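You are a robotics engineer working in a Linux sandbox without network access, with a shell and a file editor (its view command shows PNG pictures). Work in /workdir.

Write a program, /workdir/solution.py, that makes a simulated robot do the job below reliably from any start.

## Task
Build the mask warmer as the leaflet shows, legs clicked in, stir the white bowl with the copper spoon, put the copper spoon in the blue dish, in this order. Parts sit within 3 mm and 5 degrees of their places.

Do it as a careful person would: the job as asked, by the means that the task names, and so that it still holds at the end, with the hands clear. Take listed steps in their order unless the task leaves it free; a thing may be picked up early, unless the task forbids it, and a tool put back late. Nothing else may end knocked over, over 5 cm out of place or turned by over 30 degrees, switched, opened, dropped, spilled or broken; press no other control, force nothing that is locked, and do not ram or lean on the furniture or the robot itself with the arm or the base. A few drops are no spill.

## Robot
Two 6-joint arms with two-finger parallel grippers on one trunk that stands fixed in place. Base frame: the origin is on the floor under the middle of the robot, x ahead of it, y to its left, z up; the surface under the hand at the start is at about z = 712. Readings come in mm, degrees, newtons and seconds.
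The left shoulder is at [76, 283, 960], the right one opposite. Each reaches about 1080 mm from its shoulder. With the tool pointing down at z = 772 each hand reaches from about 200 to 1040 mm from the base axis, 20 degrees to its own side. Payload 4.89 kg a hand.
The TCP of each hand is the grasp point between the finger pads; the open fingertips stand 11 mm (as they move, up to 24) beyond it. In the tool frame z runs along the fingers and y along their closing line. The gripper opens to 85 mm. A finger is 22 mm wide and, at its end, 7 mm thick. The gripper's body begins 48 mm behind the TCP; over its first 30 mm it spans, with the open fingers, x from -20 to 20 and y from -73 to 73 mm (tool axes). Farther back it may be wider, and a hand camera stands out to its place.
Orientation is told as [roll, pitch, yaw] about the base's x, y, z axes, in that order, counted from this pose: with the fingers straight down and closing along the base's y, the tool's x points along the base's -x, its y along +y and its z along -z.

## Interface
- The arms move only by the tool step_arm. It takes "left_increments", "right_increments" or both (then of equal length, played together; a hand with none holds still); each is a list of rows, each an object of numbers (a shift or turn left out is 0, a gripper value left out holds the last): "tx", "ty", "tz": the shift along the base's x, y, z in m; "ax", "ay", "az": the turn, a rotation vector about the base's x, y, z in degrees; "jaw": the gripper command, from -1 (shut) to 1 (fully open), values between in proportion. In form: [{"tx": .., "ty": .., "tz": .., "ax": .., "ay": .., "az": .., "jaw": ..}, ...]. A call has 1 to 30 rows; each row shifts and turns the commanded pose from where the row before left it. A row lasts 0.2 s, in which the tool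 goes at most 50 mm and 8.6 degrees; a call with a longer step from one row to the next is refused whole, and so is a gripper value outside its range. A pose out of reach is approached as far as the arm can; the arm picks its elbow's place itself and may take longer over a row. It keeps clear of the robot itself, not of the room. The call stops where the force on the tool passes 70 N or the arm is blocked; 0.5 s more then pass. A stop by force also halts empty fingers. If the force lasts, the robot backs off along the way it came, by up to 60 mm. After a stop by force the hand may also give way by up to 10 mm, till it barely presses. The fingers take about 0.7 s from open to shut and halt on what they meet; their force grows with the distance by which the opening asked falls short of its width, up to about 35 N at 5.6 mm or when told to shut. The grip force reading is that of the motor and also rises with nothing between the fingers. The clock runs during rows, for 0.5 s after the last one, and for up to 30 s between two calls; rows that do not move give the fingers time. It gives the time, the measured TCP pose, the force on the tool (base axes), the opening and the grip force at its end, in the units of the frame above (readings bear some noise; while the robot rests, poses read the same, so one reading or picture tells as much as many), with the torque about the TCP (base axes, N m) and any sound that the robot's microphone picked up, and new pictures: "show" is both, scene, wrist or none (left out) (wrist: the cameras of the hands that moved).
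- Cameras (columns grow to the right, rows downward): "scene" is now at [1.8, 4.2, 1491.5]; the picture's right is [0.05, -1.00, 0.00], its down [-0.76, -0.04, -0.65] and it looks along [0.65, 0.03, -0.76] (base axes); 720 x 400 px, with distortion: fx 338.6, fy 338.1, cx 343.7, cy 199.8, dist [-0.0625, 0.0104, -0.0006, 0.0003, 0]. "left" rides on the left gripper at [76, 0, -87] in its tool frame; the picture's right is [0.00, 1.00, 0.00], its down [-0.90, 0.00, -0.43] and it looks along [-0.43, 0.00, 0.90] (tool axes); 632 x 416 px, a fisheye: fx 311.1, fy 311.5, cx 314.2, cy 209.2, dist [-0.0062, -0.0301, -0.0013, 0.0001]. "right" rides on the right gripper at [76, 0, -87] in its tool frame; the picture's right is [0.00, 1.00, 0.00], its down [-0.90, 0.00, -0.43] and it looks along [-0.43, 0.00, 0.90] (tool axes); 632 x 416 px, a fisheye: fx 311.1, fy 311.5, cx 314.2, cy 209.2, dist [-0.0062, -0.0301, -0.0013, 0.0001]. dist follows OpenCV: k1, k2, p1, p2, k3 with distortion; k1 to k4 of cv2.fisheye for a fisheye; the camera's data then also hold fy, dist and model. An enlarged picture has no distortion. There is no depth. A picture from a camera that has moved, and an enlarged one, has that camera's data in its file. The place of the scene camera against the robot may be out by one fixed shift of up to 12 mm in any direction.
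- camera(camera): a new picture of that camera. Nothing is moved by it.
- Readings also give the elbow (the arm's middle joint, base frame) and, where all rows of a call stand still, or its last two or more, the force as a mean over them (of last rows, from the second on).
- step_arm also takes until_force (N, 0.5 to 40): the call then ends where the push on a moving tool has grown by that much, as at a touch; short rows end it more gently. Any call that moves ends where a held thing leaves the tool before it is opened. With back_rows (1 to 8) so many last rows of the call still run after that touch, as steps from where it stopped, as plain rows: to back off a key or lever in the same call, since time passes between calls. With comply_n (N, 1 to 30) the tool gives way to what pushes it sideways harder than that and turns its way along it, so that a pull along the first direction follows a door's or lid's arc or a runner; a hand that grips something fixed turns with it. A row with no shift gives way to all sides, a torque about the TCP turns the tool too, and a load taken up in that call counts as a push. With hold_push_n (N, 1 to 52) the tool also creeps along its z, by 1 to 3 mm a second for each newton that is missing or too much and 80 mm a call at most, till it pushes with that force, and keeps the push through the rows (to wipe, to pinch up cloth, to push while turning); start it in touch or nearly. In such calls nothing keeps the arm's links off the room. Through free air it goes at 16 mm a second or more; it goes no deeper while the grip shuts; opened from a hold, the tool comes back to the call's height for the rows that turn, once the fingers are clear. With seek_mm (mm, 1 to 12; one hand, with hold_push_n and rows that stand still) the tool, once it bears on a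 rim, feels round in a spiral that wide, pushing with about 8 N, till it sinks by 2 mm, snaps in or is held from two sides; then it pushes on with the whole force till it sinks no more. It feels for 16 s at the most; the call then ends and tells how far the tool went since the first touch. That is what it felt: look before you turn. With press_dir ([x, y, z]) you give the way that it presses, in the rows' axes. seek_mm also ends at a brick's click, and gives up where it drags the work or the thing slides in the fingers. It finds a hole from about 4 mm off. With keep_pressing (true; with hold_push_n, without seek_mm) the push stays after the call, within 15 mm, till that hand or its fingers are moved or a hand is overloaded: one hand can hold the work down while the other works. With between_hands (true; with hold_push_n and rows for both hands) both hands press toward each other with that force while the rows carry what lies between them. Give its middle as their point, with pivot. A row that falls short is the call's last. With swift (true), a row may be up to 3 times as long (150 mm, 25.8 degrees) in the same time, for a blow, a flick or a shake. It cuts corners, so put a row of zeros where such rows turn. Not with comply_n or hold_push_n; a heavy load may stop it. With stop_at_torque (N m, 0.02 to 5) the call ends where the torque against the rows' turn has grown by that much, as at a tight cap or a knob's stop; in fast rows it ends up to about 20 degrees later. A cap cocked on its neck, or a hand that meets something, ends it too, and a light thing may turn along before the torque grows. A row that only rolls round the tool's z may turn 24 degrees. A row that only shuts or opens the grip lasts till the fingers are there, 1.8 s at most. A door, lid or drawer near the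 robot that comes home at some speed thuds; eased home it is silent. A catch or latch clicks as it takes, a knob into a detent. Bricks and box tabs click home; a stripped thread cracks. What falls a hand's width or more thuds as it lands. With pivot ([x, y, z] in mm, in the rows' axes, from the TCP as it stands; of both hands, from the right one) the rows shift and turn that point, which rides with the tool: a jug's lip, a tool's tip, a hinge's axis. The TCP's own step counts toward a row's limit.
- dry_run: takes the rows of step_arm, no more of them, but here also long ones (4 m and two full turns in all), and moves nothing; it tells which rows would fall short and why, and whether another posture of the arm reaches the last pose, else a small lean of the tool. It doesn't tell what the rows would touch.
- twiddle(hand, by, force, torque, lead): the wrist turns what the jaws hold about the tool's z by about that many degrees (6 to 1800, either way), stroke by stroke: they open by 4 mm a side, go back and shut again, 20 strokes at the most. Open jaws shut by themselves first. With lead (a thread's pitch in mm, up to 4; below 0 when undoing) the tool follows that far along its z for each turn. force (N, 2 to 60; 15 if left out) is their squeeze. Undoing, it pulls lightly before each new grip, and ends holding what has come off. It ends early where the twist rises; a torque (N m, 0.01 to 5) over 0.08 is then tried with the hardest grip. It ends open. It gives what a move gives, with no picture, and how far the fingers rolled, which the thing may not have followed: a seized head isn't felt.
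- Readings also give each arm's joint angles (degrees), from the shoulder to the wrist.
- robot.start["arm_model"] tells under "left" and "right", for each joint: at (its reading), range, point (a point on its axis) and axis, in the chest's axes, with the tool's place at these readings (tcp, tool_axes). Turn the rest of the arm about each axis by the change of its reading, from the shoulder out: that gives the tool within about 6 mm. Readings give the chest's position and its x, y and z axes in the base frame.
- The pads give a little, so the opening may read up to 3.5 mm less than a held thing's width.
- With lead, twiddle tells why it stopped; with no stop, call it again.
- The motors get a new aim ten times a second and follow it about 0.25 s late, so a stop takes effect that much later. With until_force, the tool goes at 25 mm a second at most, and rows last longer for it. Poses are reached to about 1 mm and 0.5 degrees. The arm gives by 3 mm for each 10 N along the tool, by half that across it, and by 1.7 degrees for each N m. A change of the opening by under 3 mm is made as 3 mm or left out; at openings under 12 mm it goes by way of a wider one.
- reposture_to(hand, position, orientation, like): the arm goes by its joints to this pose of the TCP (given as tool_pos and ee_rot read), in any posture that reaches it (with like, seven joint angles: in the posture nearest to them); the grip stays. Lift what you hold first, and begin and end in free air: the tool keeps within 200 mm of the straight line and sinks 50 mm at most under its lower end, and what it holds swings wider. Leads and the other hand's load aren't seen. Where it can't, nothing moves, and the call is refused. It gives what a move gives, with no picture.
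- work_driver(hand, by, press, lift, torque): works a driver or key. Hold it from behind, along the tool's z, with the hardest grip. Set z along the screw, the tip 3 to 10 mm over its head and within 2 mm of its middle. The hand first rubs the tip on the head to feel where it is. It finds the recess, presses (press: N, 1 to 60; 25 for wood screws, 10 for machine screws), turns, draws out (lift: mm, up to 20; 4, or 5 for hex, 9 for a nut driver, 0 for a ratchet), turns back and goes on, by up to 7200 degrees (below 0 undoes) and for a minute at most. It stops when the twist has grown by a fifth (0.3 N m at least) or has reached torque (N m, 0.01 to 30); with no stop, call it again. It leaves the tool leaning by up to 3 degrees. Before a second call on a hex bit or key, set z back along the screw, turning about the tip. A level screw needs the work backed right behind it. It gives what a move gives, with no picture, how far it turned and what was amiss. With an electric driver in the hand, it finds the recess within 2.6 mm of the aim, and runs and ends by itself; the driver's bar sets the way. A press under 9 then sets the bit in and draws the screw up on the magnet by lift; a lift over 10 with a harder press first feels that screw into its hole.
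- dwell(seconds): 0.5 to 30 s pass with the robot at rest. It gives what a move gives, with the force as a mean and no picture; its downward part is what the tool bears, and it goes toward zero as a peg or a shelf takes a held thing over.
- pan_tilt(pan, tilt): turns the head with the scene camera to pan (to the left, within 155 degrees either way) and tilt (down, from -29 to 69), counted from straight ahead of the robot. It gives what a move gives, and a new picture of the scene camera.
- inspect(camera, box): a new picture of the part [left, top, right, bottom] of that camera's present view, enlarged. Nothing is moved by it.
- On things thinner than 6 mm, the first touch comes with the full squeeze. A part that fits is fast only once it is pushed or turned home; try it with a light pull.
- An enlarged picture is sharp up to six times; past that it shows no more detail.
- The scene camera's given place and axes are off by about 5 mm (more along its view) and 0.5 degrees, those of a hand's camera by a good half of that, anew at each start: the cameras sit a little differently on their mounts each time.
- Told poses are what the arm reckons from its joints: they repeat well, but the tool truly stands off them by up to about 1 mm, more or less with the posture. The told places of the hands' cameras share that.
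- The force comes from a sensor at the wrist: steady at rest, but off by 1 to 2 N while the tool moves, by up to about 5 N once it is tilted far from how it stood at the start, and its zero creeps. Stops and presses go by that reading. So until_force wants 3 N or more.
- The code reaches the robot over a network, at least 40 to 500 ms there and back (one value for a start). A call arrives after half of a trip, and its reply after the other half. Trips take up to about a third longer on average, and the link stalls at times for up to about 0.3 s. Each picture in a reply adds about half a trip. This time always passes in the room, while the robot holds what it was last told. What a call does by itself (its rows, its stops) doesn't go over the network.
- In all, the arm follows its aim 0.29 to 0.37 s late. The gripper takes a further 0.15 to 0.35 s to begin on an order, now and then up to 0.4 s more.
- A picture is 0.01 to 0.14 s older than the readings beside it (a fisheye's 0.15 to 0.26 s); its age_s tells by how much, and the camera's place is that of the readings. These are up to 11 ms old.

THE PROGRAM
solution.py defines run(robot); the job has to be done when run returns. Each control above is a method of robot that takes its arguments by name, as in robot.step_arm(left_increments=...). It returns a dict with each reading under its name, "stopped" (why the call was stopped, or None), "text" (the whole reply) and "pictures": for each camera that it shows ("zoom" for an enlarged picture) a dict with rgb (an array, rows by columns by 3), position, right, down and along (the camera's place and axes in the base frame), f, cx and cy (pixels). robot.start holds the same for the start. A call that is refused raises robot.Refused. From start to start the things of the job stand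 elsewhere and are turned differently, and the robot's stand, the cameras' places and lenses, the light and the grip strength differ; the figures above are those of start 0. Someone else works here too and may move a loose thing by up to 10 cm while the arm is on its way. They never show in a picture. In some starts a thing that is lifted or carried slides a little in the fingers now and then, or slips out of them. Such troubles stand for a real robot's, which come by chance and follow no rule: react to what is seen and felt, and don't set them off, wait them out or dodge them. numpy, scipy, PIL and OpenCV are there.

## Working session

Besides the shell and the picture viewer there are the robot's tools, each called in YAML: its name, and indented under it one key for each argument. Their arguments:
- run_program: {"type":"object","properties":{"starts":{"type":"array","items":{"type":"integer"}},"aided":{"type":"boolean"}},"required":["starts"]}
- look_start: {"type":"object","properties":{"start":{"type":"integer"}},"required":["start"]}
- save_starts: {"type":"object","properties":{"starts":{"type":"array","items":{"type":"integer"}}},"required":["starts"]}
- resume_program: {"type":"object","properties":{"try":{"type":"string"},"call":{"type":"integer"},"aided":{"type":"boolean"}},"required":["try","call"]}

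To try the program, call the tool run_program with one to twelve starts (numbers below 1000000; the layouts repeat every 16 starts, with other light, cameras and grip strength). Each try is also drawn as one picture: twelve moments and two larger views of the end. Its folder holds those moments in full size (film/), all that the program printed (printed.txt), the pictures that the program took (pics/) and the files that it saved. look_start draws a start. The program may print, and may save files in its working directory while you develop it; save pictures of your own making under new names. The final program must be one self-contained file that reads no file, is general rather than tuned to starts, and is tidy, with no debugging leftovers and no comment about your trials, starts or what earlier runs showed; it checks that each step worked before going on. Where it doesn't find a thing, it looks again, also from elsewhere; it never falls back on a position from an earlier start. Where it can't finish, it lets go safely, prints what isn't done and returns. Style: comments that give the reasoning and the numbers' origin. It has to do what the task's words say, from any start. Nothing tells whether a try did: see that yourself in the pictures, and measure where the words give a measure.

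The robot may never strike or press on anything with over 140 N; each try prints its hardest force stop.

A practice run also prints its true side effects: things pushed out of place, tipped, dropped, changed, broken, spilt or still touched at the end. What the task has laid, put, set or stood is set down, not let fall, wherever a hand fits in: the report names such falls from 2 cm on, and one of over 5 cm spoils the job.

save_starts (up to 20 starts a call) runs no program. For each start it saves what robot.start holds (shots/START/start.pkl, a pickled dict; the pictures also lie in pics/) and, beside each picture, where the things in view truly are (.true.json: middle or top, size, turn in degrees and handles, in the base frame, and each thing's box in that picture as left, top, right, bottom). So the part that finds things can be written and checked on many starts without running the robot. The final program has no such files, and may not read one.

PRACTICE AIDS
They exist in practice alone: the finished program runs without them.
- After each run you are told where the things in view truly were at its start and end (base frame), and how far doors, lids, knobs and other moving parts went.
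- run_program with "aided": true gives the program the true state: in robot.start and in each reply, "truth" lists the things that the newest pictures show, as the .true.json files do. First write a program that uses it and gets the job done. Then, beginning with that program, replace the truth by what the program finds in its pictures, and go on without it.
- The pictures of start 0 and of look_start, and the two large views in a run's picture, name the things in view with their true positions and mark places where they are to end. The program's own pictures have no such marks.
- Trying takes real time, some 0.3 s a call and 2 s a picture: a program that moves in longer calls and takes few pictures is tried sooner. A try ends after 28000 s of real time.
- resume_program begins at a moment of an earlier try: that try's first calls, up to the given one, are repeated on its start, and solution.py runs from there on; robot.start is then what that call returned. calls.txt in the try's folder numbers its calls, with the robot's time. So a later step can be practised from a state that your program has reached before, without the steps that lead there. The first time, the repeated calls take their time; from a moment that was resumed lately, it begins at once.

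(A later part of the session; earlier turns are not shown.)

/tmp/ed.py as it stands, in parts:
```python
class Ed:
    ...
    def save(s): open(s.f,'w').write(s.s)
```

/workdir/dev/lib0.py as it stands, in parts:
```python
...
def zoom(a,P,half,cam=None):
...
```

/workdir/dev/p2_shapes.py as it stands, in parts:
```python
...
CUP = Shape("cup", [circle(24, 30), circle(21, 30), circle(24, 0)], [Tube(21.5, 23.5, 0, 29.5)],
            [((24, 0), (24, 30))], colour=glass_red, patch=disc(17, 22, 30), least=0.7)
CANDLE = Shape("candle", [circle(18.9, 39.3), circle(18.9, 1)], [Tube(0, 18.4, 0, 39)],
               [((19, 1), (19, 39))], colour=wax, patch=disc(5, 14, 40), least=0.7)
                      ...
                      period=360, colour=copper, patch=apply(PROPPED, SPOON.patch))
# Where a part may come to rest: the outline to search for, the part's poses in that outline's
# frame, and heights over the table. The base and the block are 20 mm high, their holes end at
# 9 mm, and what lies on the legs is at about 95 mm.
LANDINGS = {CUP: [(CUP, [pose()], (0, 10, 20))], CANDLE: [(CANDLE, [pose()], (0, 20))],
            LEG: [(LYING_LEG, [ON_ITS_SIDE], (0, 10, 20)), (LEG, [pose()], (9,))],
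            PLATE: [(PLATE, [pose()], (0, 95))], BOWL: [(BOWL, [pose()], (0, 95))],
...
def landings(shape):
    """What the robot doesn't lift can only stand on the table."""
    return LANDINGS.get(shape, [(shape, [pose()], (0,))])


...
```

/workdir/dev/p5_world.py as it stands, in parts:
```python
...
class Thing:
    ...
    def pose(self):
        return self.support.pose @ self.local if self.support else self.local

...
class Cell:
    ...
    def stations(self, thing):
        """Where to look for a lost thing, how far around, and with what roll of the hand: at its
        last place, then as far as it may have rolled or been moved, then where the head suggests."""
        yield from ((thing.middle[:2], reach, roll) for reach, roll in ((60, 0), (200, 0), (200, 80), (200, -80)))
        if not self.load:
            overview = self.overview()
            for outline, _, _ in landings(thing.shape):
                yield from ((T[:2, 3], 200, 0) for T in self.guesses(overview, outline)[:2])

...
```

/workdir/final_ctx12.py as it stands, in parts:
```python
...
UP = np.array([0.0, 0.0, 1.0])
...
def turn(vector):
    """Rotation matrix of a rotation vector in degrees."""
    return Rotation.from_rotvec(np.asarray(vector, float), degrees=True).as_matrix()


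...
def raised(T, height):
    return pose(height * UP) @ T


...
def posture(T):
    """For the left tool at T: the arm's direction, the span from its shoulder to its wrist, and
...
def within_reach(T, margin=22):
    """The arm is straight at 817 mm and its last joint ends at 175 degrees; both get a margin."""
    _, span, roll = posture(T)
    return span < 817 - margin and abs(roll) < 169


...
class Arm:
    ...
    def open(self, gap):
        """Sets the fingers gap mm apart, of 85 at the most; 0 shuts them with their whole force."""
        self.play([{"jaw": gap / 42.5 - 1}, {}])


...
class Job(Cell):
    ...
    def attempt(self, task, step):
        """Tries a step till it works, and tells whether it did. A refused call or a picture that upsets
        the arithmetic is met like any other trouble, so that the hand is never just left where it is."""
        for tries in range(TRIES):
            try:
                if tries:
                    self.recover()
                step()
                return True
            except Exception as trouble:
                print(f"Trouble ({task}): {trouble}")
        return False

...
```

```bash
cd /workdir/dev; sed -n 1,425p p6_job.py
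```

```text
# ------------------------------------------------------------------ grips

def pinch(point, yaw, lean, width, depth=0.0):
    """The hand with the middle of its pads, depth behind the fingertips, over a point. It is raised
    with the lean, so that the lowest corner of the open fingertips, which is about 11 and 16 mm from
    their middle, is at that point's height."""
    R = tool(yaw, lean)
    tip = np.add(point, abs(R[2, :2]) @ (11, 16) * UP) + depth * (R[:, 2] - R[2, 2] * UP)
    return pose(tip - fingertip(width) * R[:, 2], R)


class Hold:
    """How a part is taken that lies in the pose rest: the opening that shows it is held, the opening
    to come and go with, and the hand's poses, each with a cost. The spare ones only do for moving
    it elsewhere. With feel, the fingertips go down till they touch."""

    def __init__(self, width, gap, grips, spare=(), feel=False, rest=pose()):
        self.width, self.gap, self.feel, self.rest = width, gap, feel, rest
        self.grips, self.spare = ([(cost, inv(rest) @ grip) for cost, grip in some] for some in (grips, spare))


YAWS = range(0, 360, 15)


def round_hold(width, height):
    """Across an upright cylinder, with the fingertips at this height and 12 mm to spare on each side."""
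    return Hold(width, width + 24, [((lean / 12) ** 2, pinch((0, 0, height), yaw, (0, lean), width, 8))
                                    for yaw in YAWS for lean in (0, -10, 10, -20, 20, -30)])


def wall_pinch(radius, z, yaw, lean, depth=0.0):
    """Astride a round wall, on the side of the hand's y that the radius's sign gives."""
    return pinch(turn(yaw * UP) @ (0, radius, z), yaw, lean, 5, depth)


def spoon_hold(rest):
    """By the edges of its handle, where that is wide enough not to roll over. Fingers that point
    toward the spoon's bowl leave less to turn for stirring, and the camera is best on that side,
    where it sees the tip. Close beside the warmer the hand has to lean far to clear the plate."""
    grips = [(cost + (side / 7) ** 2 + ((24 - lean) / 6) ** 2, pinch((-50, 0, 0), yaw, (side, way * lean), 12, 6))
             for cost, yaw, way in ((0, 180, 1), (3, 0, -1)) for side in (-5, 0, 5) for lean in range(0, 37, 6)]
    spare = [((x + 50) / 4 + side ** 2 / 9 + (lean / 20) ** 2, pinch((x, 0, 0), yaw, (side, lean), 12, 6))
             for x in (-50, -30) for yaw in (0, 180) for side in (-5, 0, 5) for lean in range(-30, 61, 10)]
    return Hold(12, 23, grips, spare, feel=True, rest=rest)


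HOLDS = {
    # The fingertips end 3 mm over the base once the cup is in its recess, which is 13 mm deep.
    CUP: round_hold(48, 16),
    # Likewise over the cup's rim, which is 26 mm over its floor.
    CANDLE: round_hold(38, 28.5),
    # Low enough for the whole pad to lie on the leg.
    LEG: round_hold(14, 42),
    # By its ring, away from the corners, where the pins come through. The ring is only 13 mm high,
    # so the fingertips stand on the plate and help to keep it level. It has 16 facets, and the corner
    # between two should lie on the deep side of a leaning pad: that makes the 6 degrees.
    PLATE: Hold(5, 20, [((lean / 10) ** 2, wall_pinch(55.7 * side, 5, yaw + 6 * side * np.sign(lean), (0, lean), 6))
                        for yaw in np.arange(0, 360, 22.5) if yaw % 90 != 45
                        for side in (-1, 1) for lean in range(-21, 22, 7)], feel=True),
    # By its wall, with nearly the whole pad, which keeps the inner fingertip 8 mm over the oil. The wall
    # and the lip flare by 13 degrees; with the fingers at that slant the bowl hangs level.
    BOWL: Hold(7, 30, [((lean / 8) ** 2, wall_pinch(51 * side, 27, yaw, (-13 * side, lean)))
                       for yaw in YAWS for side in (-1, 1) for lean in (0, -10, 10)]),
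    SPOON: spoon_hold(pose()),
}
HOLDS_WHEN_FALLEN = {
    # From over its top end, half way to level, so that the hand leans as much again to stand it up.
    LEG: Hold(14, 28, [(x * x / 50 + ((abs(lean) - 45) / 10) ** 2, pinch((6 + x, 0, 0), yaw, (0, lean), 14, 10))
                       for x in (-10, 0, 10) for yaw, lean in ((0, 55), (0, 45), (0, 35), (180, -35))],
              [(x * x / 50 + (side / 7) ** 2 + (lean / 20) ** 2, pinch((x, 0, 0), yaw, (side, lean), 14, 10))
               for x in (-20, 0, 20) for yaw in (0, 180) for side in (-10, 0, 10) for lean in range(-30, 46, 15)],
              feel=True, rest=ON_ITS_SIDE),
    SPOON: spoon_hold(FACE_DOWN),
}


def strain(T):
    """What a pose of the hand costs. With the last joint near 0 the camera is on the robot's
    side, away from the leaflet. Reach is best kept to spare, also for coming down from above."""
    _, span, roll = posture(raised(T, 90))
    return (roll / 70) ** 2 + (max(0, span - 765) / 15) ** 2 if span < 807 and within_reach(T, 10) else np.inf


class Seat:
    """Where a part belongs: the poses that it may have on another thing (None for the table), into
    which it sinks by depth. Within slack of the bottom it may be let go."""

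    def __init__(self, support, poses, depth=0, slack=3):
        self.support, self.poses, self.depth, self.slack = support, poses, depth, slack

    def place(self, local):
        return self.support.pose @ local if self.support else local


def turns(x, y, z, step=15):
    """Level poses at one place, all the way round."""
    return [flat(x, y, z, yaw) for yaw in range(0, 360, step)]


# ------------------------------------------------------------------ the job

# Empty fingers shut to nothing; the thinnest thing that they can hold is the spoon's handle, 2 mm.
EMPTY = 1.0
# Enough for a few slips, searches and moves aside to befall one step.
TRIES = 10


class Job(Cell):
    """The steps of the job, and the taking, putting and stirring that they are made of."""

    def __init__(self, robot):
        super().__init__(robot)
        # Of the thing in hand: its Hold, the pose and support it came from, and the troubles since.
        self.hold, self.origin, self.mishaps = None, None, 0

    # -------------------------------------------------------------- taking

    def plans(self, thing, start, grips, seat, planned=()):
        """The ways to bring a thing from start to a seat, the easiest first: the cost, one of the
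        grips, and the thing's pose on the seat."""
        gap = self.hold.gap

        @functools.cache
        def free(index):
            return thing is self.load or self.clear(start @ grips[index][1], gap, [thing, thing.support], planned)

        costs = [cost + (0 if thing is self.load else strain(start @ grip)) for cost, grip in grips]
        ways = [(cost + strain(seat.place(local) @ grips[index][1]), index, local)
                for index, cost in enumerate(costs) if cost < np.inf for local in seat.poses]
        for cost, index, local in sorted(ways, key=lambda way: way[0]):
            grip = grips[index][1]
            if cost < np.inf and free(index) and self.clear(seat.place(local) @ grip, gap, [thing, seat.support]):
                yield cost, grip, local

    def vacancies(self, thing):
        """Poses in which a thing could lie as it does now, between the places where things have been
        found to stand and at least 20 mm from all others; those with the most room first."""
        ground = Delaunay(np.vstack(self.ground))
        others = KDTree(np.vstack([t.points[:, :2] for t in self.things if t is not thing]))
        rooms = []
        for x, y in itertools.product(*map(np.arange, ground.min_bound, ground.max_bound, (30, 30))):
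            for T in turns(x, y, self.table, 30):
                points = apply(T @ self.hold.rest, thing.shape.points[::4])
                if ground.find_simplex(points[:, :2]).min() >= 0:
                    rooms.append((others.query(points[:, :2])[0].min(), T @ self.hold.rest))
        return (T for room, T in sorted(rooms, key=lambda room: -room[0])
                if room > 20 and not self.covered([thing.shape.middle(T)], 200, [thing]))

    def make_room(self, thing, seat, planned=()):
        """Moves a thing that can't be seated from how it lies to where it can, if there is a way."""
        places = [(cost, T) for T in itertools.islice(self.vacancies(thing), 80)
                  for cost, _, _ in itertools.islice(self.plans(thing, T, self.hold.grips, seat, planned), 1)]
        aside = Seat(None, [T for _, T in sorted(places, key=lambda place: place[0])[:25]])
        for _, grip, place in self.plans(thing, thing.pose, self.hold.grips + self.hold.spare, aside):
            self.pick(thing, grip)
            return self.lay_down(place, None)

    def size_up(self, thing):
        """Finds a thing and chooses the hold for the way it lies."""
        self.locate(thing)
        self.hold = (HOLDS if tilt(thing.pose) < 50 else HOLDS_WHEN_FALLEN).get(thing.shape, HOLDS[thing.shape])

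    def take(self, thing, seat):
        """Finds a thing and picks it up with a grip that will do for its seat."""
        if thing.doubtful and thing.shape not in BROAD:
            self.locate(seat.support)
        for _ in range(2):
            self.size_up(thing)
            for _, grip, _ in self.plans(thing, thing.pose, self.hold.grips, seat):
                return self.pick(thing, grip)
            self.make_room(thing, seat)
        raise Trouble(f"there is no room to take the {thing.shape.name}")

    def make_way(self, spoon, base, rest):
        """A spoon that lies where the finished warmer would keep the hand from it is moved beforehand."""
        if self.load:
            self.lay_down(*self.origin)
        warmer = [(base.pose, WARMER)]
        self.size_up(spoon)
        if not any(self.plans(spoon, spoon.pose, self.hold.grips, rest, warmer)):
            for thing in self.things:
                if thing is not spoon and not thing.support:
                    self.locate(thing)
            self.make_room(spoon, rest, warmer)

    def pick(self, thing, grip):
        """Takes a thing. It may be moved at any time, so it is measured again from just above, and once
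        more before the fingers shut. The forces that end the way down lie over the sensor's 2 N of error."""
        arm, hold = self.arm, self.hold
        arm.open(hold.gap)
        lift = thing.top + 15 - apply(thing.pose @ grip, hand_points(hold.gap))[:, 2].min()
        self.travel(raised(thing.pose @ grip, lift))
        # After any trouble from here on it is sought afresh, whichever way it lies.
        support, thing.doubtful = thing.support, True
        if not self.confirm(thing):
            raise Trouble(f"the {thing.shape.name} is no longer there")
        # The fingers may knock it off what it stands on.
        thing.put(thing.pose, None)
        goal = thing.pose @ grip
        arm.move(raised(goal, lift))
        if not arm.creep(raised(goal, 4 if hold.feel else 0), 4, 7) and hold.feel:
            arm.creep(raised(goal, -4), 1.5, 3.5)
        if not -5 < arm.pose[2, 3] - goal[2, 3] < 3:
            raise Trouble(f"the fingers did not get down around the {thing.shape.name}")
        # From so close the edges of shiny things are poor, but a rough match tells that it is still there.
        # Seen end on, the spoon's place along its length is unsure by some 4 mm.
        view = self.look(thing.middle, thing.shape.size + 20)
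        T = self.recognise([view], thing, thing.pose, SLIDES, stricter=-0.15, enough=0)
        if T is not None:
            thing.seen_at(T)
        if T is None or apart(thing.pose @ grip, arm.pose) > (7 if thing.shape is SPOON else 3):
            raise Trouble(f"the {thing.shape.name} is not between the fingers")
        arm.open(0)
        if not self.gripping():
            arm.open(hold.gap)
            raise Trouble(f"the fingers did not shut on the {thing.shape.name}")
        self.origin, self.mishaps = (thing.pose, support), 0
        thing.put(thing.pose, arm)
        # Shutting has drawn it to the middle between the pads.
        thing.local[1, 3] = inv(grip)[1, 3]
        self.lift(30)

    def lift(self, height):
        """A load that slips on the way up may be left hanging by its rim, and would fall on the way.
        So one that has slid by half the depth of the shallowest grip goes straight back down."""
        self.arm.move(raised(self.arm.pose, height), 6)
        try:
            if self.check_load() > 5:
                raise Trouble(f"the {self.load.shape.name} has slid down in the fingers")
        except Trouble:
            if self.arm.gap > EMPTY:
                self.arm.creep(raised(self.arm.pose, -height), 3, 4)
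            self.let_go(*self.origin)
            raise

    def gripping(self):
        """The pads give, so the opening may read up to 3.5 mm short."""
        return -3.5 < self.arm.gap - self.hold.width < 4

    def check_load(self):
        """Measures how the load sits in the fingers, and tells how far it has slid between the pads."""
        thing, hand = self.load, self.arm.pose
        if not self.gripping():
            raise Trouble(f"the {thing.shape.name} has slipped out or turned over")
        pads = apply(hand, (0, 0, fingertip(self.arm.gap) - 8))
        x, y, z = hand[:3, :3].T
        # It mostly slides downward, or swings about the line between the pads.
        sag = 3 if thing.shape in BROAD else 0.8
        freedom = [(*(size * axis), 0, 0, 0) for size, axis in ((0.6, x), (0.5, y), (2, UP))]
        freedom += [about(thing.pose, pads, axis) for axis in (sag * x, 3 * y, 0.4 * sag * z)]
        if thing.shape is SPOON:
            # From so close its highlights run like its edges, and would lead a needless search astray.
            options = dict(stricter=-0.1, enough=0.5)
        else:
            # The fingers' edges lend support to a pose that it has left, so it is sought all along the pads:
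            # downward, and after a failed push upward too.
            rises = range(-32, 33 if self.mishaps else 0, 4)
            options = dict(stricter=0.1, enough=1, leaps=[(0, 0, rise, 0, 0, 0) for rise in rises])
        view = self.look(thing.middle, thing.shape.size + 12)
        T = self.recognise([view], thing, thing.pose, freedom, stride=1, **options)
        if T is None:
            raise Trouble(f"the {thing.shape.name} is not in the fingers as it was taken")
        if thing.shape is LEG and self.origin[1]:
            T = steadied(thing.pose, T, view)
        slide = norm(apply(T @ inv(thing.pose), pads) - pads)
        print('   in hand', thing.shape.name, (T[:3,3]-thing.pose[:3,3]).round(1), turn_vector(T@inv(thing.pose))@hand[:3,:3], 'w', self.arm.gap, 'slide', round(slide,1)) #DBG
        thing.put(T, self.arm)
        return slide

    # -------------------------------------------------------------- putting

    def seating(self, seat):
        """The way round in which the load is easiest to seat."""
        for _, _, local in self.plans(self.load, self.load.pose, [(0, inv(self.load.local))], seat):
            return local
        raise Trouble(f"there is no room to put the {self.load.shape.name}")

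    def bring(self, seat, local):
        """Carries the load over a pose on its seat, 15 mm above all that stands there, and measures
        both from there. It is brought again if it has turned by more degrees than the seat has slack."""
        for _ in range(4):
            place = seat.place(local)
            top = max(t.top for t in self.things if t is not self.load and apart(t.pose, place) < 80)
            lift = top + 15 - apply(place, self.load.shape.points)[:, 2].min()
            self.travel(raised(place @ inv(self.load.local), lift))
            if not self.confirm(seat.support):
                self.locate(seat.support)
                continue
            self.check_load()
            if norm(turn_vector(self.load.pose @ inv(seat.place(local)))) < seat.slack:
                return
        raise Trouble(f"the {self.load.shape.name} could not be brought over its place")

    def line_up(self, place, above):
        """Brings the load exactly over a place. The arm's aim goes in steps of a millimetre and
        half a degree, so what the first move leaves is made up in whole millimetres."""
        arm = self.arm
        arm.move(raised(place @ inv(self.load.local), above), 12)
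        miss = np.round(0.9 * (place - self.load.pose)[:2, 3])
        if miss.any():
            arm.move(pose((*miss, 0)) @ arm.pose)

    def click_in(self, place):
        """Pushes a leg home. A light push first sinks a foot that is in its hole, which is 11 mm
        deep. Only one that stays high gets the spiral, which from inside would drag the base about.
        A push fit takes 30 N at the most; the last push allows for the friction of a leg that leans."""
        arm = self.arm
        clicked = arm.push(12)
        if not clicked and self.load.pose[2, 3] - place[2, 3] > 6:
            arm.ease_off()
            clicked = arm.push(30, seek_mm=4)
        for force in (30, 42):
            if not clicked and self.load.pose[2, 3] - place[2, 3] < 6:
                clicked = arm.push(force)
        arm.ease_off()
        if not clicked:
            raise Trouble("the leg did not click")

    def let_go(self, T, support):
        """Opens the fingers, notes that the load is now at T, and draws the fingers up from it."""
        thing = self.load
        self.arm.open(self.hold.gap)
        thing.put(T, support)
        self.arm.move(raised(self.arm.pose, 45), 20)

    def lay_down(self, T, support):
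        """Sets the load down by feel."""
        goal = T @ inv(self.load.local)
        self.travel(raised(goal, 40))
        self.arm.creep(raised(goal, -15), 2, 4)
        self.let_go(T, support)

    def set_down(self, seat):
        """Lowers the load into its seat till it touches, and lets go only once it is all the way in."""
        arm, thing = self.arm, self.load
        local = self.seating(seat)
        self.bring(seat, local)
        place = seat.place(local)
        self.line_up(place, seat.depth + 5)
        arm.creep(raised(arm.pose, place[2, 3] - thing.pose[2, 3] - 3), 2, 4)

        def high():
            return thing.pose[2, 3] - place[2, 3] > seat.slack

        if thing.shape is LEG:
            self.click_in(place)
        elif high():
            # It may only have slid down in the fingers. If not, it is pushed like a leg, but lightly.
            self.check_load()
            for spiral in ({}, dict(seek_mm=4)):
                if high():
                    arm.push(8, **spiral)
                    arm.ease_off()
            if high():
                raise Trouble(f"the {thing.shape.name} did not go into its place")
        self.let_go(place, seat.support)

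    def check_seated(self, thing, support):
        """The parts of the warmer have to sit within 3 mm and 5 degrees. A plate that lies low and level
        is on its pins, even if they were reckoned a little off. The spoon has 12 mm of room in its dish,
        and may come to rest rolled over to one side of its round bowl."""
        shape, place = thing.shape, thing.pose
        self.arm.open(85)
        view = self.visit(thing.middle, shape.radius + 40, 230)
        if shape is SPOON:
            freedom, stride = [*SLIDES, about(place, place[:3, 3], 8 * place[:3, 0])], 0.5
        else:
            freedom, stride = np.diag([2, 2, 1, 2, 2, 2 if shape.period else 0]), 1
        T = self.recognise([view], thing, place, freedom, stride=stride, enough=1)
        if shape is BOWL:
            # It has nearly 3 mm of play. Measured in one picture, it and the plate share the camera's error.
            self.confirm(support, view)
        room, lean = {SPOON: (12, 45), PLATE: (5, 4)}.get(shape, (3, 4))
        if T is None or max(apart(T, support.pose), abs(T - place)[2, 3]) > room or tilt(inv(place) @ T) > lean:
            thing.put(place, None)
            raise Trouble(f"the {shape.name} does not sit in its place")
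        thing.put(pose((*T[:2, 3], place[2, 3]), place[:3, :3]), support)
        thing.doubtful = False

    def put(self, thing, seat):
        """Brings a thing to its seat from wherever it is, which may be the hand."""
        if not self.load:
            self.take(thing, seat)
        self.set_down(seat)
        # A leg's click has told that it is home.
        if thing.shape is not LEG:
            self.check_seated(thing, seat.support)

    def put_bowl(self, bowl, ring):
        """The plate has a millimetre of play on its pins, which leaves the bowl 2 mm off the plate's
        middle if it is to be within 3 of the base's too. A second or third try mostly does that."""
        for _ in range(3):
            self.put(bowl, ring)
            if norm(bowl.local[:2, 3]) < 2:
                break

    # -------------------------------------------------------------- stirring

    def over_oil(self, bowl, roll):
        """Measures the bowl, with the camera looking down past the spoon."""
        for _ in range(3):
            self.travel(self.viewpoint(bowl.middle, 280, roll))
            if self.confirm(bowl):
                return
            self.locate(bowl)
        raise Trouble("the bowl was not seen from above")

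    def specks(self, bowl):
        """The share of the oil's middle that is taken up by pale drops that are not mixed in.
        A drop is 0.8 bluer, in logarithms, than the oil around it and under 21 mm wide."""
        middle = apply(bowl.pose, (0, 0, OIL))
        view = self.look(middle, 70)
        pickle.dump(dict(picture=view.picture,camera=view.camera,hand=self.arm.pose,gap=self.arm.gap,bowl=bowl.pose,spoon=self.load.pose),open(f'oil{self.robot._c}.pkl','wb')) #DBG
        ticks = np.arange(-40.0, 41)
        grid = np.stack([*np.meshgrid(ticks, ticks), np.zeros((81, 81))], -1)
        pale = sample(view.logs, view.project(middle + grid)) @ np.float32([-1, 0, 1])
        drops = cv2.morphologyEx(pale, cv2.MORPH_TOPHAT, cv2.getStructuringElement(cv2.MORPH_ELLIPSE, (21, 21)))
        return np.mean(drops[norm(grid, axis=2) < 28] > 0.25)

    def go_round(self, spoon, bowl, widest):
        """Dips the spoon, stirs in circles of up to this radius, and lifts it out."""
        # Nearly upright, all of the spoon goes round the bowl's middle. Its tip is 4 mm over the
        # bowl's floor, which is 6.5 mm thick, so that it doesn't drag and turn in the fingers.
```

```bash
cd /workdir; cat dev/build.sh; for d in runs/0[3-6]*; do if grep -q "^Not done" $d/printed.txt 2>/dev/null; then echo "$d: $(grep '^Trouble' $d/printed.txt | cut -c9-95 | uniq -c | head -3 | tr -s ' ' | tr '\n' '|')"; fi; done | tail -40
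```

```text
#!/bin/sh
cd /workdir/dev
cat p1_geom.py p2_shapes.py p3_vision.py p4_arm.py p5_world.py p6_job.py > all.py
grep -v '#DBG' all.py > final.py
if [ "$1" = final ]; then cp final.py ../solution.py; else cat all.py dbg.py $1 > ../solution.py; fi
python -c "import time;t=time.time();exec(open('/workdir/solution.py').read());print('ok',round(time.time()-t,1))"
runs/069_start212:  1 (set the cup in the base): stopped in row 13 (left hand): the held thing left the tool;| 9 (set the cup in the base): the cup was not found|
```

```bash
cd /workdir; echo "drops by step, runs 040+ (starts >= 60)"; for d in runs/0[4-6]*; do s=${d##*start}; [ "$s" -ge 60 ] 2>/dev/null && grep -h "left the tool" $d/printed.txt | grep '^Trouble' | sed 's/).*//; s/Trouble (//; s/leg [0-9]/leg/' | sed "s|$| $s|"; done | sort | uniq | awk '{s=$NF; $NF=""; a[$0]=a[$0]" "s} END{for(k in a) print k":"a[k]}'; cat dev/mkstage.py; cat dev/stage.py | head -80; cat dev/dbg.py
```

```text
drops by step, runs 040+ (starts >= 60)
click in leg : 199 214
set the candle in the cup : 206
set the cup in the base : 208 212
# mkstage.py run recN table "mount" first_step "extra code"
exec(open('h.py').read())
run,n,table,mount,first,extra=sys.argv[1:7]
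d=rec(run,int(n)); items=[(a,T.round(4).tolist()) for a,T in d['things']]+[(d['name'],d['F'].round(4).tolist())]
s0=pickle.load(open('/workdir/shots/0/start.pkl','rb'))
open('stage.py','w').write(f'''

def _run(robot):
    robot.start=dict(robot.start,pictures=dict(left=robot.camera(camera="left")["pictures"]["left"],scene=robot.camera(camera="scene")["pictures"]["scene"]))
    job=Job(robot); job.table={table}; job.mount_error=np.array({mount}); job.calibrated=True
    items={items}
    def get(shape): return [Thing(shape,pose(np.array(T)[:3,3],Rotation.from_matrix(np.array(T)[:3,:3]).as_matrix())) for a,T in items if a==shape.name]
    job.things=sum([get(s) for s in (BASE, BLOCK, DISH, BOWL, PLATE, CUP, CANDLE, SPOON, LEG)],[])
    base, block, dish, bowl, plate, cup, candle, spoon, *legs = job.things
    job.ground=[t.points[:,:2] for t in job.things]
    for t,s in [(cup,base),(candle,cup),(plate,base),(bowl,plate)]:
        if apart(t.pose,s.pose)<8: t.put(t.pose,s)
    for t in legs: t.put(t.pose,base if apart(t.pose,base.pose)<80 else block)
    {extra}
    steps=job.steps()[{first}:]
    while steps and job.attempt(*steps[0]): steps.pop(0)
    job.attempt("take the hand away", job.withdraw)
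    print("Not done: " + "; ".join(task for task, _ in steps) + "." if steps else "The job is done.")
''')


def _run(robot):
    robot.start=dict(robot.start,pictures=dict(left=robot.camera(camera="left")["pictures"]["left"],scene=robot.camera(camera="scene")["pictures"]["scene"]))
    job=Job(robot); job.table=711.7; job.mount_error=np.array([-1.6,-1.1,-0.1,.1,-.1,0]); job.calibrated=True
    items=[('base', [[0.7078, -0.7064, 0.0, 768.4556], [0.7064, 0.7078, 0.0, -4.373], [0.0, 0.0, 1.0, 711.7], [0.0, 0.0, 0.0, 1.0]]), ('leg block', [[0.6157, -0.788, 0.0, 876.2505], [0.788, 0.6157, 0.0, 239.2882], [0.0, 0.0, 1.0, 711.7], [0.0, 0.0, 0.0, 1.0]]), ('dish', [[-0.6349, -0.7726, 0.0, 557.5], [0.7726, -0.6349, 0.0, -267.5], [0.0, 0.0, 1.0, 711.7], [0.0, 0.0, 0.0, 1.0]]), ('plate', [[0.7078, -0.7064, 0.0, 768.5431], [0.7064, 0.7078, 0.0, -3.4529], [0.0, 0.0, 1.0, 797.7], [0.0, 0.0, 0.0, 1.0]]), ('cup', [[0.9662, -0.2578, 0.0, 768.5862], [0.2578, 0.9662, 0.0, -4.1614], [0.0, 0.0, 1.0, 718.7], [0.0, 0.0, 0.0, 1.0]]), ('candle', [[0.9662, -0.2578, 0.0, 767.9799], [0.2578, 0.9662, 0.0, -3.2311], [0.0, 0.0, 1.0, 722.7], [0.0, 0.0, 0.0, 1.0]]), ('spoon', [[0.753, -0.658, 0.0, 628.6049], [0.658, 0.753, 0.0, 136.7073], [0.0, 0.0, 1.0, 711.7], [0.0, 0.0, 0.0, 1.0]]), ('leg', [[0.8665, -0.4991, 0.0, 841.9946], [0.4991, 0.8665, 0.0, -4.4489], [0.0, 0.0, 1.0, 721.2], [0.0, 0.0, 0.0, 1.0]]), ('leg', [[0.9662, -0.2578, 0.0, 768.3797], [0.2578, 0.9662, 0.0, -77.912], [0.0, 0.0, 1.0, 721.2], [0.0, 0.0, 0.0, 1.0]]), ('leg', [[0.8665, -0.4991, 0.0, 768.5315], [0.4991, 0.8665, 0.0, 69.1661], [0.0, 0.0, 1.0, 721.2], [0.0, 0.0, 0.0, 1.0]]), ('leg', [[0.9662, -0.2578, 0.0, 694.9165], [0.2578, 0.9662, 0.0, -4.2971], [0.0, 0.0, 1.0, 721.2], [0.0, 0.0, 0.0, 1.0]]), ('bowl', [[0.9999, 0.0125, 0.0, 685.9418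], [-0.0125, 0.9999, 0.0, -171.3254], [0.0, 0.0, 1.0, 711.7], [0.0, 0.0, 0.0, 1.0]])]
    def get(shape): return [Thing(shape,pose(np.array(T)[:3,3],Rotation.from_matrix(np.array(T)[:3,:3]).as_matrix())) for a,T in items if a==shape.name]
    job.things=sum([get(s) for s in (BASE, BLOCK, DISH, BOWL, PLATE, CUP, CANDLE, SPOON, LEG)],[])
    base, block, dish, bowl, plate, cup, candle, spoon, *legs = job.things
    job.ground=[t.points[:,:2] for t in job.things]
    for t,s in [(cup,base),(candle,cup),(plate,base),(bowl,plate)]:
        if apart(t.pose,s.pose)<8: t.put(t.pose,s)
    for t in legs: t.put(t.pose,base if apart(t.pose,base.pose)<80 else block)
    steps=job.steps; job.steps=lambda: steps()[:10]
    steps=job.steps()[9:]
    while steps and job.attempt(*steps[0]): steps.pop(0)
    job.attempt("take the hand away", job.withdraw)
    print("Not done: " + "; ".join(task for task, _ in steps) + "." if steps else "The job is done.")


# ===== development only
import time, os, pickle, traceback
_J=[None]; _n=[0]; _log=[]
def _t(): return f"[{_J[0].robot._t:.0f}s c{_J[0].robot._c}]"
def _p(T): return f"({T[0,3]:.1f},{T[1,3]:.1f},{T[2,3]:.1f} y{heading(T[:,0]):.1f} t{tilt(T):.1f})"
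def _draw(v,sh,T,others):
    im=np.uint8(v.picture['rgb'])[...,::-1].copy()
    m=edge_matches(v,sh,T,1.0,others)
    if len(m[0]):
        px=v.project(apply(T,m[0])); ok=m[3]&(abs(((px-m[1])*m[2]).sum(1))<max(1.2,.5/v.pixel(T[:3,3])))
        for p,k in zip(px,ok): cv2.circle(im,tuple(np.int32(p*4)),4,(0,255,0) if k else (255,0,255),-1,cv2.LINE_AA,2)
    return im
_rec=Cell.recognise
def _recognise(self,views,thing,T,freedom,*a,**k):
    import sys
    who=sys._getframe(1).f_code.co_name; view=views[-1]
    r=_rec(self,views,thing,T,freedom,*a,**k); others=self.solids(but=[thing])
    F=r if r is not None else fit(views,thing.shape,T,freedom,others)
    sh,c=agreement(views,thing.shape,F,others); _n[0]+=1
    print(_t(),f"#{_n[0]} {who} {thing.shape.name} {'ok' if r is not None else 'NO'} {_p(F)} d={(F[:3,3]-T[:3,3]).round(1)} r={turn_vector(F@inv(T)).round(1)} ag={sh:.2f}/{c} col={colour_share(view,thing.shape,F,others):.2f}")
    cv2.imwrite(f"ov{_n[0]:03d}.jpg",_draw(view,thing.shape,F,others))
    if len(views)>1: cv2.imwrite(f"ov{_n[0]:03d}far.jpg",_draw(views[0],thing.shape,F,others))
    pickle.dump(dict(picture=dict(view.picture,rgb=cv2.imencode('.jpg',np.uint8(view.picture['rgb']),[1,97])[1]),camera=view.camera,hand=self.arm.pose,gap=self.arm.gap,name=thing.shape.name,T=T,F=F,freedom=np.array(freedom,float),things=[(t.shape.name,t.pose) for t in self.things if t is not thing]),open(f"rec{_n[0]:03d}.pkl",'wb'))
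    return r
Cell.recognise=_recognise
_init=Trouble.__init__
def _tinit(self,*a): _init(self,*a); print(_t(),'TROUBLE',str(a[0])[:330])
Trouble.__init__=_tinit
def _wrap(cls,name,after):
    f=getattr(cls,name)
    def g(self,*a,**k):
        r=f(self,*a,**k); print(_t(),name,after(self,r,*a)); return r
    setattr(cls,name,g)
_wrap(Cell,'calibrate',lambda s,r,*a:(s.mount_error.round(2),_p(a[0].pose)))
_wrap(Cell,'feel_table',lambda s,r,*a:round(s.table,2))
def _before(cls,name,say):
    f=getattr(cls,name)
    def g(self,*a,**k):
        print(_t(),name,say(self,*a)); return f(self,*a,**k)
    setattr(cls,name,g)
_before(Job,'pick',lambda s,th,g:(th.shape.name,_p(th.pose),np.round(posture(th.pose@g)),(s.hold.rest@g)[:3,2:].T.round(2).tolist(),'camx',round((s.hold.rest@g)[0,0],1)))
_before(Job,'bring',lambda s,se,lo:np.round(posture(se.place(lo)@inv(s.load.local))))
_before(Job,'lay_down',lambda s,T,su:_p(T))
_before(Job,'make_room',lambda s,th,*a:th.shape.name)
_wrap(Job,'survey',lambda s,r:[(t.shape.name,t.pose[:2,3].round().tolist()) for t in s.things[:8]])
_wrap(Cell,'seek',lambda s,r,th:(th.shape.name,_p(th.pose)))
_wrap(Job,'line_up',lambda s,r,pl,*a:(s.load.pose[:3,3]-pl[:3,3]).round(2))
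_wrap(Arm,'creep',lambda s,r,g,*a:(r,(s.pose[:3,3]-g[:3,3]).round(1),s.reply['left_ft_force'],_p(_J[0].load.pose) if _J[0].load else ''))
_wrap(Arm,'ease_off',lambda s,r:(s.reply['left_tool_pos'],s.reply['left_ft_force']))
class _Robot:
    def __init__(s,r): s._r=r; s._t=0; s._c=0; s.start=r.start; s.Refused=r.Refused
    def __getattr__(s,n):
        f=getattr(s._r,n)
        def g(**k):
            r=f(**k); s._c+=1; s._t=r.get('time_s',s._t)
            if n=='step_arm':
                ex=[l[:260] for l in r['text'].split('\n') if not l.startswith(('left','right','time_s','chest','head pan','truth')) and 'the force on the tool changed' not in l and l.strip()]
                rows=k.get('left_increments',[{}])
                if ex or 'hold_push_n' in k or rows[0].get('jaw')==-1: print(_t(),'   ',r['left_tool_pos'],'w',r['left_grip_width'],'g',r['left_grip_force'],'F',r['left_ft_force'],ex)
            return r
        return g
_jinit=Job.__init__
def _ji(self,robot): _J[0]=self; _jinit(self,robot)
Job.__init__=_ji
_run=run
def run(robot):
    import sys,io,contextlib
    np.set_printoptions(suppress=True,precision=1,linewidth=200)
    t0=time.process_time(); out=io.StringIO()
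    with contextlib.redirect_stdout(out):
        try: _run(_Robot(robot))
        except Exception: print(traceback.format_exc()[-900:])
    open('log.txt','w').write(out.getvalue())
    L=out.getvalue().strip().split('\n')
    print('cpu',round(time.process_time()-t0),[l.replace('TROUBLE ','')[:75] for l in L if 'TROUBLE' in l][:7],'|',L[-1][:100])
```

```bash
cd /workdir; ls runs | cut -c1-3 | uniq -c | tr '\n' ' '; echo; df -h /workdir | tail -1; echo "--- not done"; for d in runs/0[3-6]*; do f=$d/log.txt; [ -f $f ] || f=$d/printed.txt; if grep -q "^Not done" $f 2>/dev/null; then echo "$d: $(grep '^Trouble' $f | cut -c9-85 | uniq -c | head -3 | tr -s ' ' | tr '\n' '|')"; fi; done | tail -30; echo "--- drops"; for d in runs/0[4-6]*; do s=${d##*start}; f=$d/log.txt; [ -f $f ] || f=$d/printed.txt; grep -h "left the tool" $f 2>/dev/null | grep '^Trouble' | sed 's/).*//; s/Trouble (//; s/leg [0-9]/leg/' | sed "s|$| $s|"; done | sort | uniq | awk '{s=$NF; $NF=""; a[$0]=a[$0]" "s} END{for(k in a) print k":"a[k]}'
```

```text
      1 002       1 003       1 004       1 005       1 006      12 007       6 008       2 009       1 010       1 011       1 012       1 013       1 014       1 015       1 016       1 017       1 018       1 019       1 020       1 021       1 022       1 023       1 024       1 025       1 026       1 027       1 028       1 029       1 030       1 031       1 032       1 033       3 034       3 035       6 036       1 037      12 038       4 039       4 040       1 041       1 042       1 043       1 044       1 045       4 046       3 047       8 048       1 049       1 050       1 051      12 052      12 053      12 054      12 055      12 056      12 057      12 058      12 059       1 060      12 061      12 062      12 063       1 064       1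 065       1 066      12 067      12 068      12 069 
/dev/vda        252G   16G   66G  20% /
--- not done
runs/036_start36:  1 (click in leg 4): stopped in row 18 (left hand): the held thing left the tool| 1 (click in leg 4): the leg is not in the fingers as it was taken| 1 (click in leg 4): stopped in row 15 (left hand): the held thing left the tool|
runs/036_start39:  1 (click in leg 1): the leg did not click| 2 (stir the bowl): the spoon is not in the fingers as it was taken| 1 (lay the spoon in the dish): the spoon did not go into its place|
runs/038_start44:  1 (click in leg 1): stopped in row 13 (left hand): the held thing left the tool| 1 (click in leg 4): the leg is not in the fingers as it was taken| 1 (click in leg 4): the arm fell short of its aim|
runs/038_start45:  2 (stir the bowl): the fingers did not shut on the spoon| 1 (stir the bowl): the spoon is not between the fingers| 1 (lay the spoon in the dish): the spoon does not sit in its place|
runs/038_start50:  1 (stir the bowl): the spoon is no longer there| 6 (stir the bowl): there is no room behind the spoon|
runs/046_start37:  7 (stir the bowl): there is no room to take the spoon|
runs/046_start45:  1 (lay the plate on the legs): the plate is no longer there| 2 (stir the bowl): the spoon has slipped out or turned over| 1 (stir the bowl): stopped in row 14 (left hand): the held thing left the tool;|
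runs/046_start55:  1 (set the candle in the cup): the candle is no longer there| 1 (click in leg 3): the leg has slid down in the fingers| 1 (lay the plate on the legs): stopped in row 4 (left hand): the held thing lef|
runs/050_start60:  1 (click in leg 4): the fingers did not shut on the leg| 6 (click in leg 4): the leg was not found|
runs/052_start70:  1 (set the bowl in the ring): the bowl does not sit in its place| 6 (set the bowl in the ring): the plate was not found|
runs/054_start98:  2 (click in leg 4): the leg did not click| 5 (click in leg 4): the leg is not between the fingers|
runs/056_start117:  1 (set the cup in the base): stopped in row 7 (left hand): the held thing left | 6 (set the cup in the base): the cup is no longer there|
runs/057_start127:  1 (lay the plate on the legs): stopped in row 16 (left hand): the held thing le| 6 (lay the plate on the legs): the plate was not found|
runs/059_start142:  6 (click in leg 4): the leg was not found| 1 (click in leg 4): the leg is not between the fingers|
runs/059_start146:  1 (click in leg 3): the leg has slid down in the fingers| 2 (click in leg 4): the leg did not click| 1 (click in leg 4): the leg is not between the fingers|
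runs/069_start212:  1 (set the cup in the base): stopped in row 13 (left hand): the held thing left| 9 (set the cup in the base): the cup was not found|
--- drops
lay the plate on the legs : 102 106 111 127 152 153 194 50 55 83
click in leg : 177 195 199 214 68
set the candle in the cup : 206 44 75 91
set the cup in the base : 117 208 212 69
set the bowl in the ring : 168 177
stir the bowl : 37 45
```

```bash
cd /workdir; ls runs/057_start127/film; grep -n "TROUBLE\|pick \|seek " runs/057_start127/log.txt | cut -c1-170 | tail -14; for s in 102 106 111 152 153 194 83; do f=$(ls -d runs/0[4-6]*_start$s | tail -1)/log.txt; echo "$s: $(grep ' seek .*plate' $f | head -2 | cut -c1-90 | tr '\n' ' ') base $(grep -m1 ' calibrate ' $f | sed 's/.*(\(.*\) y.*/\1/')"; done; python3 - <<'E'
import glob
from PIL import Image
fs=sorted(glob.glob('/workdir/runs/057_start127/pics/*zoom.png'))
print(len(fs))
sel=fs[-14:]
W,H=316,208
im=Image.new('RGB',(W*4,H*2))
for i,f in enumerate(sel[:8]): im.paste(Image.open(f).convert('RGB').resize((W,H)),(i%4*W,i//4*H))
im.save('/tmp/p127.png')
E
```

```text
00_0s.png
01_52s.png
02_84s.png
03_127s.png
04_183s.png
05_229s.png
06_320s.png
07_399s.png
08_566s.png
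09_791s.png
10_878s.png
11_1013s.png
11:[85s c24] pick ('cup', '(488.6,10.4,712.1 y-0.0 t0.0)', array([-31., 479.,   1.]), [[0.0, 0.0, -1.0], [0.0, 0.0, 37.2]], 'camx', np.float64(-0.9))
32:[144s c50] pick ('candle', '(462.5,-77.7,712.1 y0.0 t0.0)', array([-39., 528.,  -6.]), [[0.0, 0.0, -1.0], [0.0, 0.0, 51.15]], 'camx', np.float64(-0.7))
49:[202s c77] pick ('leg', '(747.1,168.5,721.1 y52.3 t0.0)', array([-10., 623.,   2.]), [[0.0, 0.0, -1.0], [0.0, 0.0, 66.4]], 'camx', np.float64(-0.5))
67:[256s c101] pick ('leg', '(777.9,208.3,721.1 y52.2 t0.0)', array([ -6., 640.,  -2.]), [[0.0, 0.0, -1.0], [0.0, 0.0, 66.4]], 'camx', np.float64(-0.5))
85:[312s c125] pick ('leg', '(808.4,247.6,721.1 y52.2 t0.0)', array([ -3., 660.,  -5.]), [[0.0, 0.0, -1.0], [0.0, 0.0, 66.4]], 'camx', np.float64(-0.5))
102:[362s c148] pick ('leg', '(839.2,287.2,721.1 y52.2 t0.0)', array([  0., 683.,   7.]), [[0.0, 0.0, -1.0], [0.0, 0.0, 66.4]], 'camx', np.float64(-0.7))
119:[421s c170] pick ('plate', '(901.5,134.5,712.1 y26.9 t0.0)', array([-13., 759., -27.]), [[0.0, 0.0, -1.0], [-51.46, -21.32, 29.08]], 'camx', np.float64(-0.4))
129:[449s c181] TROUBLE stopped in row 16 (left hand): the held thing left the tool; the commanded pose is now the measured one
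147:[535s c209] TROUBLE the plate was not found
167:[630s c237] TROUBLE the plate was not found
184:[717s c264] TROUBLE the plate was not found
203:[817s c294] TROUBLE the plate was not found
222:[905s c322] TROUBLE the plate was not found
241:[1002s c352] TROUBLE the plate was not found
102: [425s c189] seek ('plate', '(802.6,90.6,712.2 y33.7 t0.0)')  base 661.8,-39.7,714.6
106: [420s c191] seek ('plate', '(829.0,2.4,711.7 y74.0 t0.0)')  base 700.1,-145.5,714.8
111: [442s c198] seek ('plate', '(676.9,8.9,811.5 y62.6 t0.3)')  base 700.6,-1.9,714.2
152: [415s c192] seek ('plate', '(998.7,149.1,712.3 y75.1 t0.0)')  base 768.4,2.7,710.1
153: [400s c189] seek ('plate', '(820.5,41.9,712.4 y16.3 t0.0)')  base 629.5,-76.0,718.8
194: [558s c227] seek ('plate', '(897.9,80.6,712.2 y74.5 t0.0)')  base 663.0,-109.0,713.6
83: [477s c192] seek ('plate', '(967.6,115.5,712.3 y60.9 t0.0)')  base 799.5,-38.8,708.5
93
```

View /tmp/p127.png

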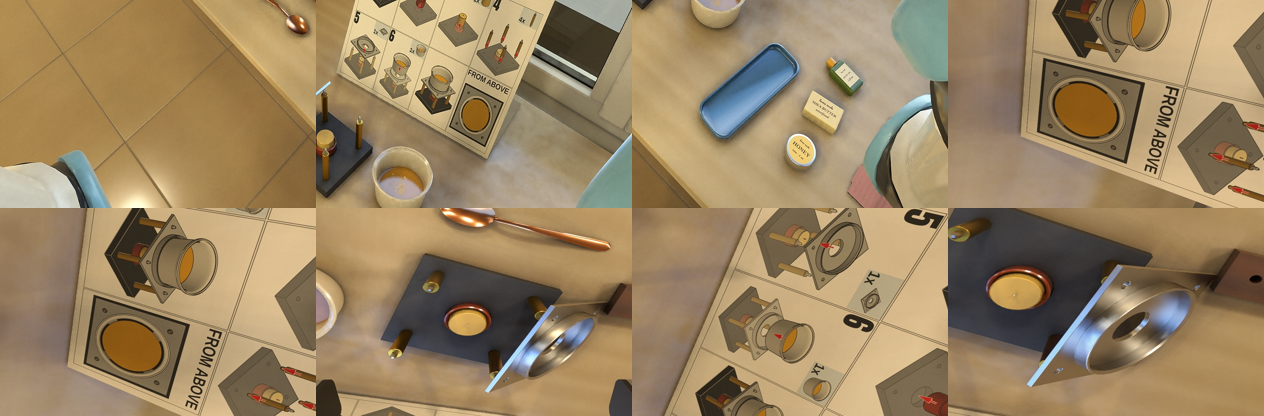

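```bash
cd /workdir/dev; python3 - <<'E'
import re
s=open('p2_shapes.py').read()
old='''# Where a part may come to rest: the outline to search for, the part's poses in that outline's
# frame, and heights over the table. The base and the block are 20 mm high, their holes end at
# 9 mm, and what lies on the legs is at about 95 mm.
LANDINGS = {CUP: [(CUP, [pose()], (0, 10, 20))], CANDLE: [(CANDLE, [pose()], (0, 20))],
'''
new='''# Dropped on the base's edge, the cup stays leaning by 25 to 60 degrees and the candle by 32 to 44: less,
# and the floor doesn't reach up to the edge; more, and it topples. They are tipped about their tops' middles.
LEANING_CUP, LEANING_CANDLE = (
    [pose(top * UP, turn(yaw * UP) @ turn((angle, 0, 0))) @ pose(-top * UP)
     for angle in angles for yaw in range(0, 360, 30)] for top, angles in ((30, (33, 50)), (39, (38,))))
# Where a part may come to rest: the outline to search for, the part's poses in that outline's
# frame, and heights over the table. The base and the block are 20 mm high, their holes end at
# 9 mm, and what lies on the legs is at about 95 mm.
LANDINGS = {CUP: [(CUP, [pose()], (0, 10, 20)), (CUP, LEANING_CUP, (8,))],
            CANDLE: [(CANDLE, [pose()], (0, 20)), (CANDLE, LEANING_CANDLE, (3,))],
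'''
assert old in s
open('p2_shapes.py','w').write(s.replace(old,new))
s=open('p5_world.py').read()
old='''            for outline, _, _ in landings(thing.shape):
                yield from'''
new='''            for outline in dict.fromkeys(outline for outline, _, _ in landings(thing.shape)):
                yield from'''
assert old in s
open('p5_world.py','w').write(s.replace(old,new))
s=open('p6_job.py').read()
old='''    side, away from the leaflet. Reach is best kept to spare, also for coming down from above."""
    _, span, roll = posture(raised(T, 90))
    return (roll / 70) ** 2 + (max(0, span - 765) / 15) ** 2 if span < 807 and within_reach(T, 10) else np.inf
'''
new='''    side, away from the leaflet. Reach is best kept to spare, also for coming down from above. If the
    closing line slopes by more than the bowl's wall asks for, the upper finger may land on the part."""
    _, span, roll = posture(raised(T, 90))
    slope = np.degrees(np.arcsin(abs(T[2, 1])))
    cost = (roll / 70) ** 2 + (max(0, span - 765) / 15) ** 2 + (max(0, slope - 15) / 3) ** 2
    return cost if span < 807 and within_reach(T, 10) else np.inf
'''
assert old in s
open('p6_job.py','w').write(s.replace(old,new))
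E
./build.sh; cat h.py | head -30; cat lg.sh; cat /workdir/runs/069_start212/pics/058_left.json | head -c 700
```

```text
ok 1.1
import pickle,glob,json,time,sys
for f in ('p1_geom','p2_shapes','p3_vision','p4_arm','p5_world','p6_job'): exec(open(f'/workdir/dev/{f}.py').read())
np.set_printoptions(suppress=True,linewidth=200,precision=2)
SH={s.name:s for s in (BASE,CUP,CANDLE,BLOCK,PLATE,BOWL,SPOON,DISH,LEG)}
def P(T): return f"({T[0,3]:.1f},{T[1,3]:.1f},{T[2,3]:.1f} y{heading(T[:,0]):.1f} t{tilt(T):.1f})"
def pic(path):
    d=json.load(open(path+'.json')); d['rgb']=cv2.imread(path+'.png')[...,::-1].copy(); return d
def rec(run,n):
    """view, shape, T, freedom, others, hand, gap of a recognise call"""
    d=pickle.load(open(sorted(glob.glob(f'/workdir/runs/{run}*/rec{n:03d}.pkl'),key=len)[0],'rb'))
    d['picture']['rgb']=cv2.imdecode(d['picture']['rgb'],1)
    v=View(d['picture'],[(d['hand'],hand_solids(d['gap']))]); v.camera=d['camera']
    d['view']=v; d['shape']=SH[d['name']]; d['others']=[(T,SH[n].solids) for n,T in d['things']]
    return d
def draw(v,items,scale=1):
    im=cv2.resize(np.uint8(v.picture['rgb'])[...,::-1],None,fx=scale,fy=scale,interpolation=cv2.INTER_CUBIC).copy()
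    for sh,T,*o in items:
        o=o[0] if o else ()
        m=edge_matches(v,sh,T,1.0,o)
        if not len(m[0]): continue
        px=v.project(apply(T,m[0])); ok=m[3]&(abs(((px-m[1])*m[2]).sum(1))<max(1.2,.5/v.pixel(T[:3,3])))
        for p,k in zip(px,ok): cv2.circle(im,tuple(np.int32(((p+.5)*scale-.5)*4)),4,(0,255,0) if k else (255,0,255),-1,cv2.LINE_AA,2)
    return im
def sheet(ims,cols,out='/tmp/a.png',w=None):
    w=w or ims[0].shape[1]
    a=[cv2.resize(i,(w,int(i.shape[0]*w/i.shape[1])),interpolation=cv2.INTER_AREA) for i in ims]; rows=[]
    for i in range(0,len(a),cols):
        r=a[i:i+cols]; h=max(x.shape[0] for x in r)
        rows.append(np.hstack([np.pad(x,((0,h-x.shape[0]),(0,0),(0,0))) for x in r]+[np.zeros((h,w,3),np.uint8)]*(cols-len(r))))
    cv2.imwrite(out,np.vstack(rows))
#!/bin/sh
# lg.sh run start from_call to_call
awk -v a=$3 -v b=$4 '{ if (match($0,/^\[[0-9]+s c[0-9]+\]/)) { s=substr($0,RSTART,RLENGTH); sub(/.* c/,"",s); sub(/\]/,"",s); c=s+0 } if (c>=a && c<=b) print }' /workdir/runs/$1_start$2/log.txt | grep -v "^  File\|~~~\|^    [a-z]\|ease_off" | sed 's/array//g; s/  */ /g' | cut -c1-${5:-190}
{"position": [545.6, 80.1, 1123.0], "right": [0.3695, 0.9292, -0.0023], "down": [0.8401, -0.333, 0.4281], "along": [0.3971, -0.1602, -0.9037], "f": 311.1, "cx": 314.2, "cy": 209.2, "fy": 311.5, "dist": [-0.0062, -0.0301, -0.0013, 0.0001], "model": "fisheye", "age_s": 0.209}
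```

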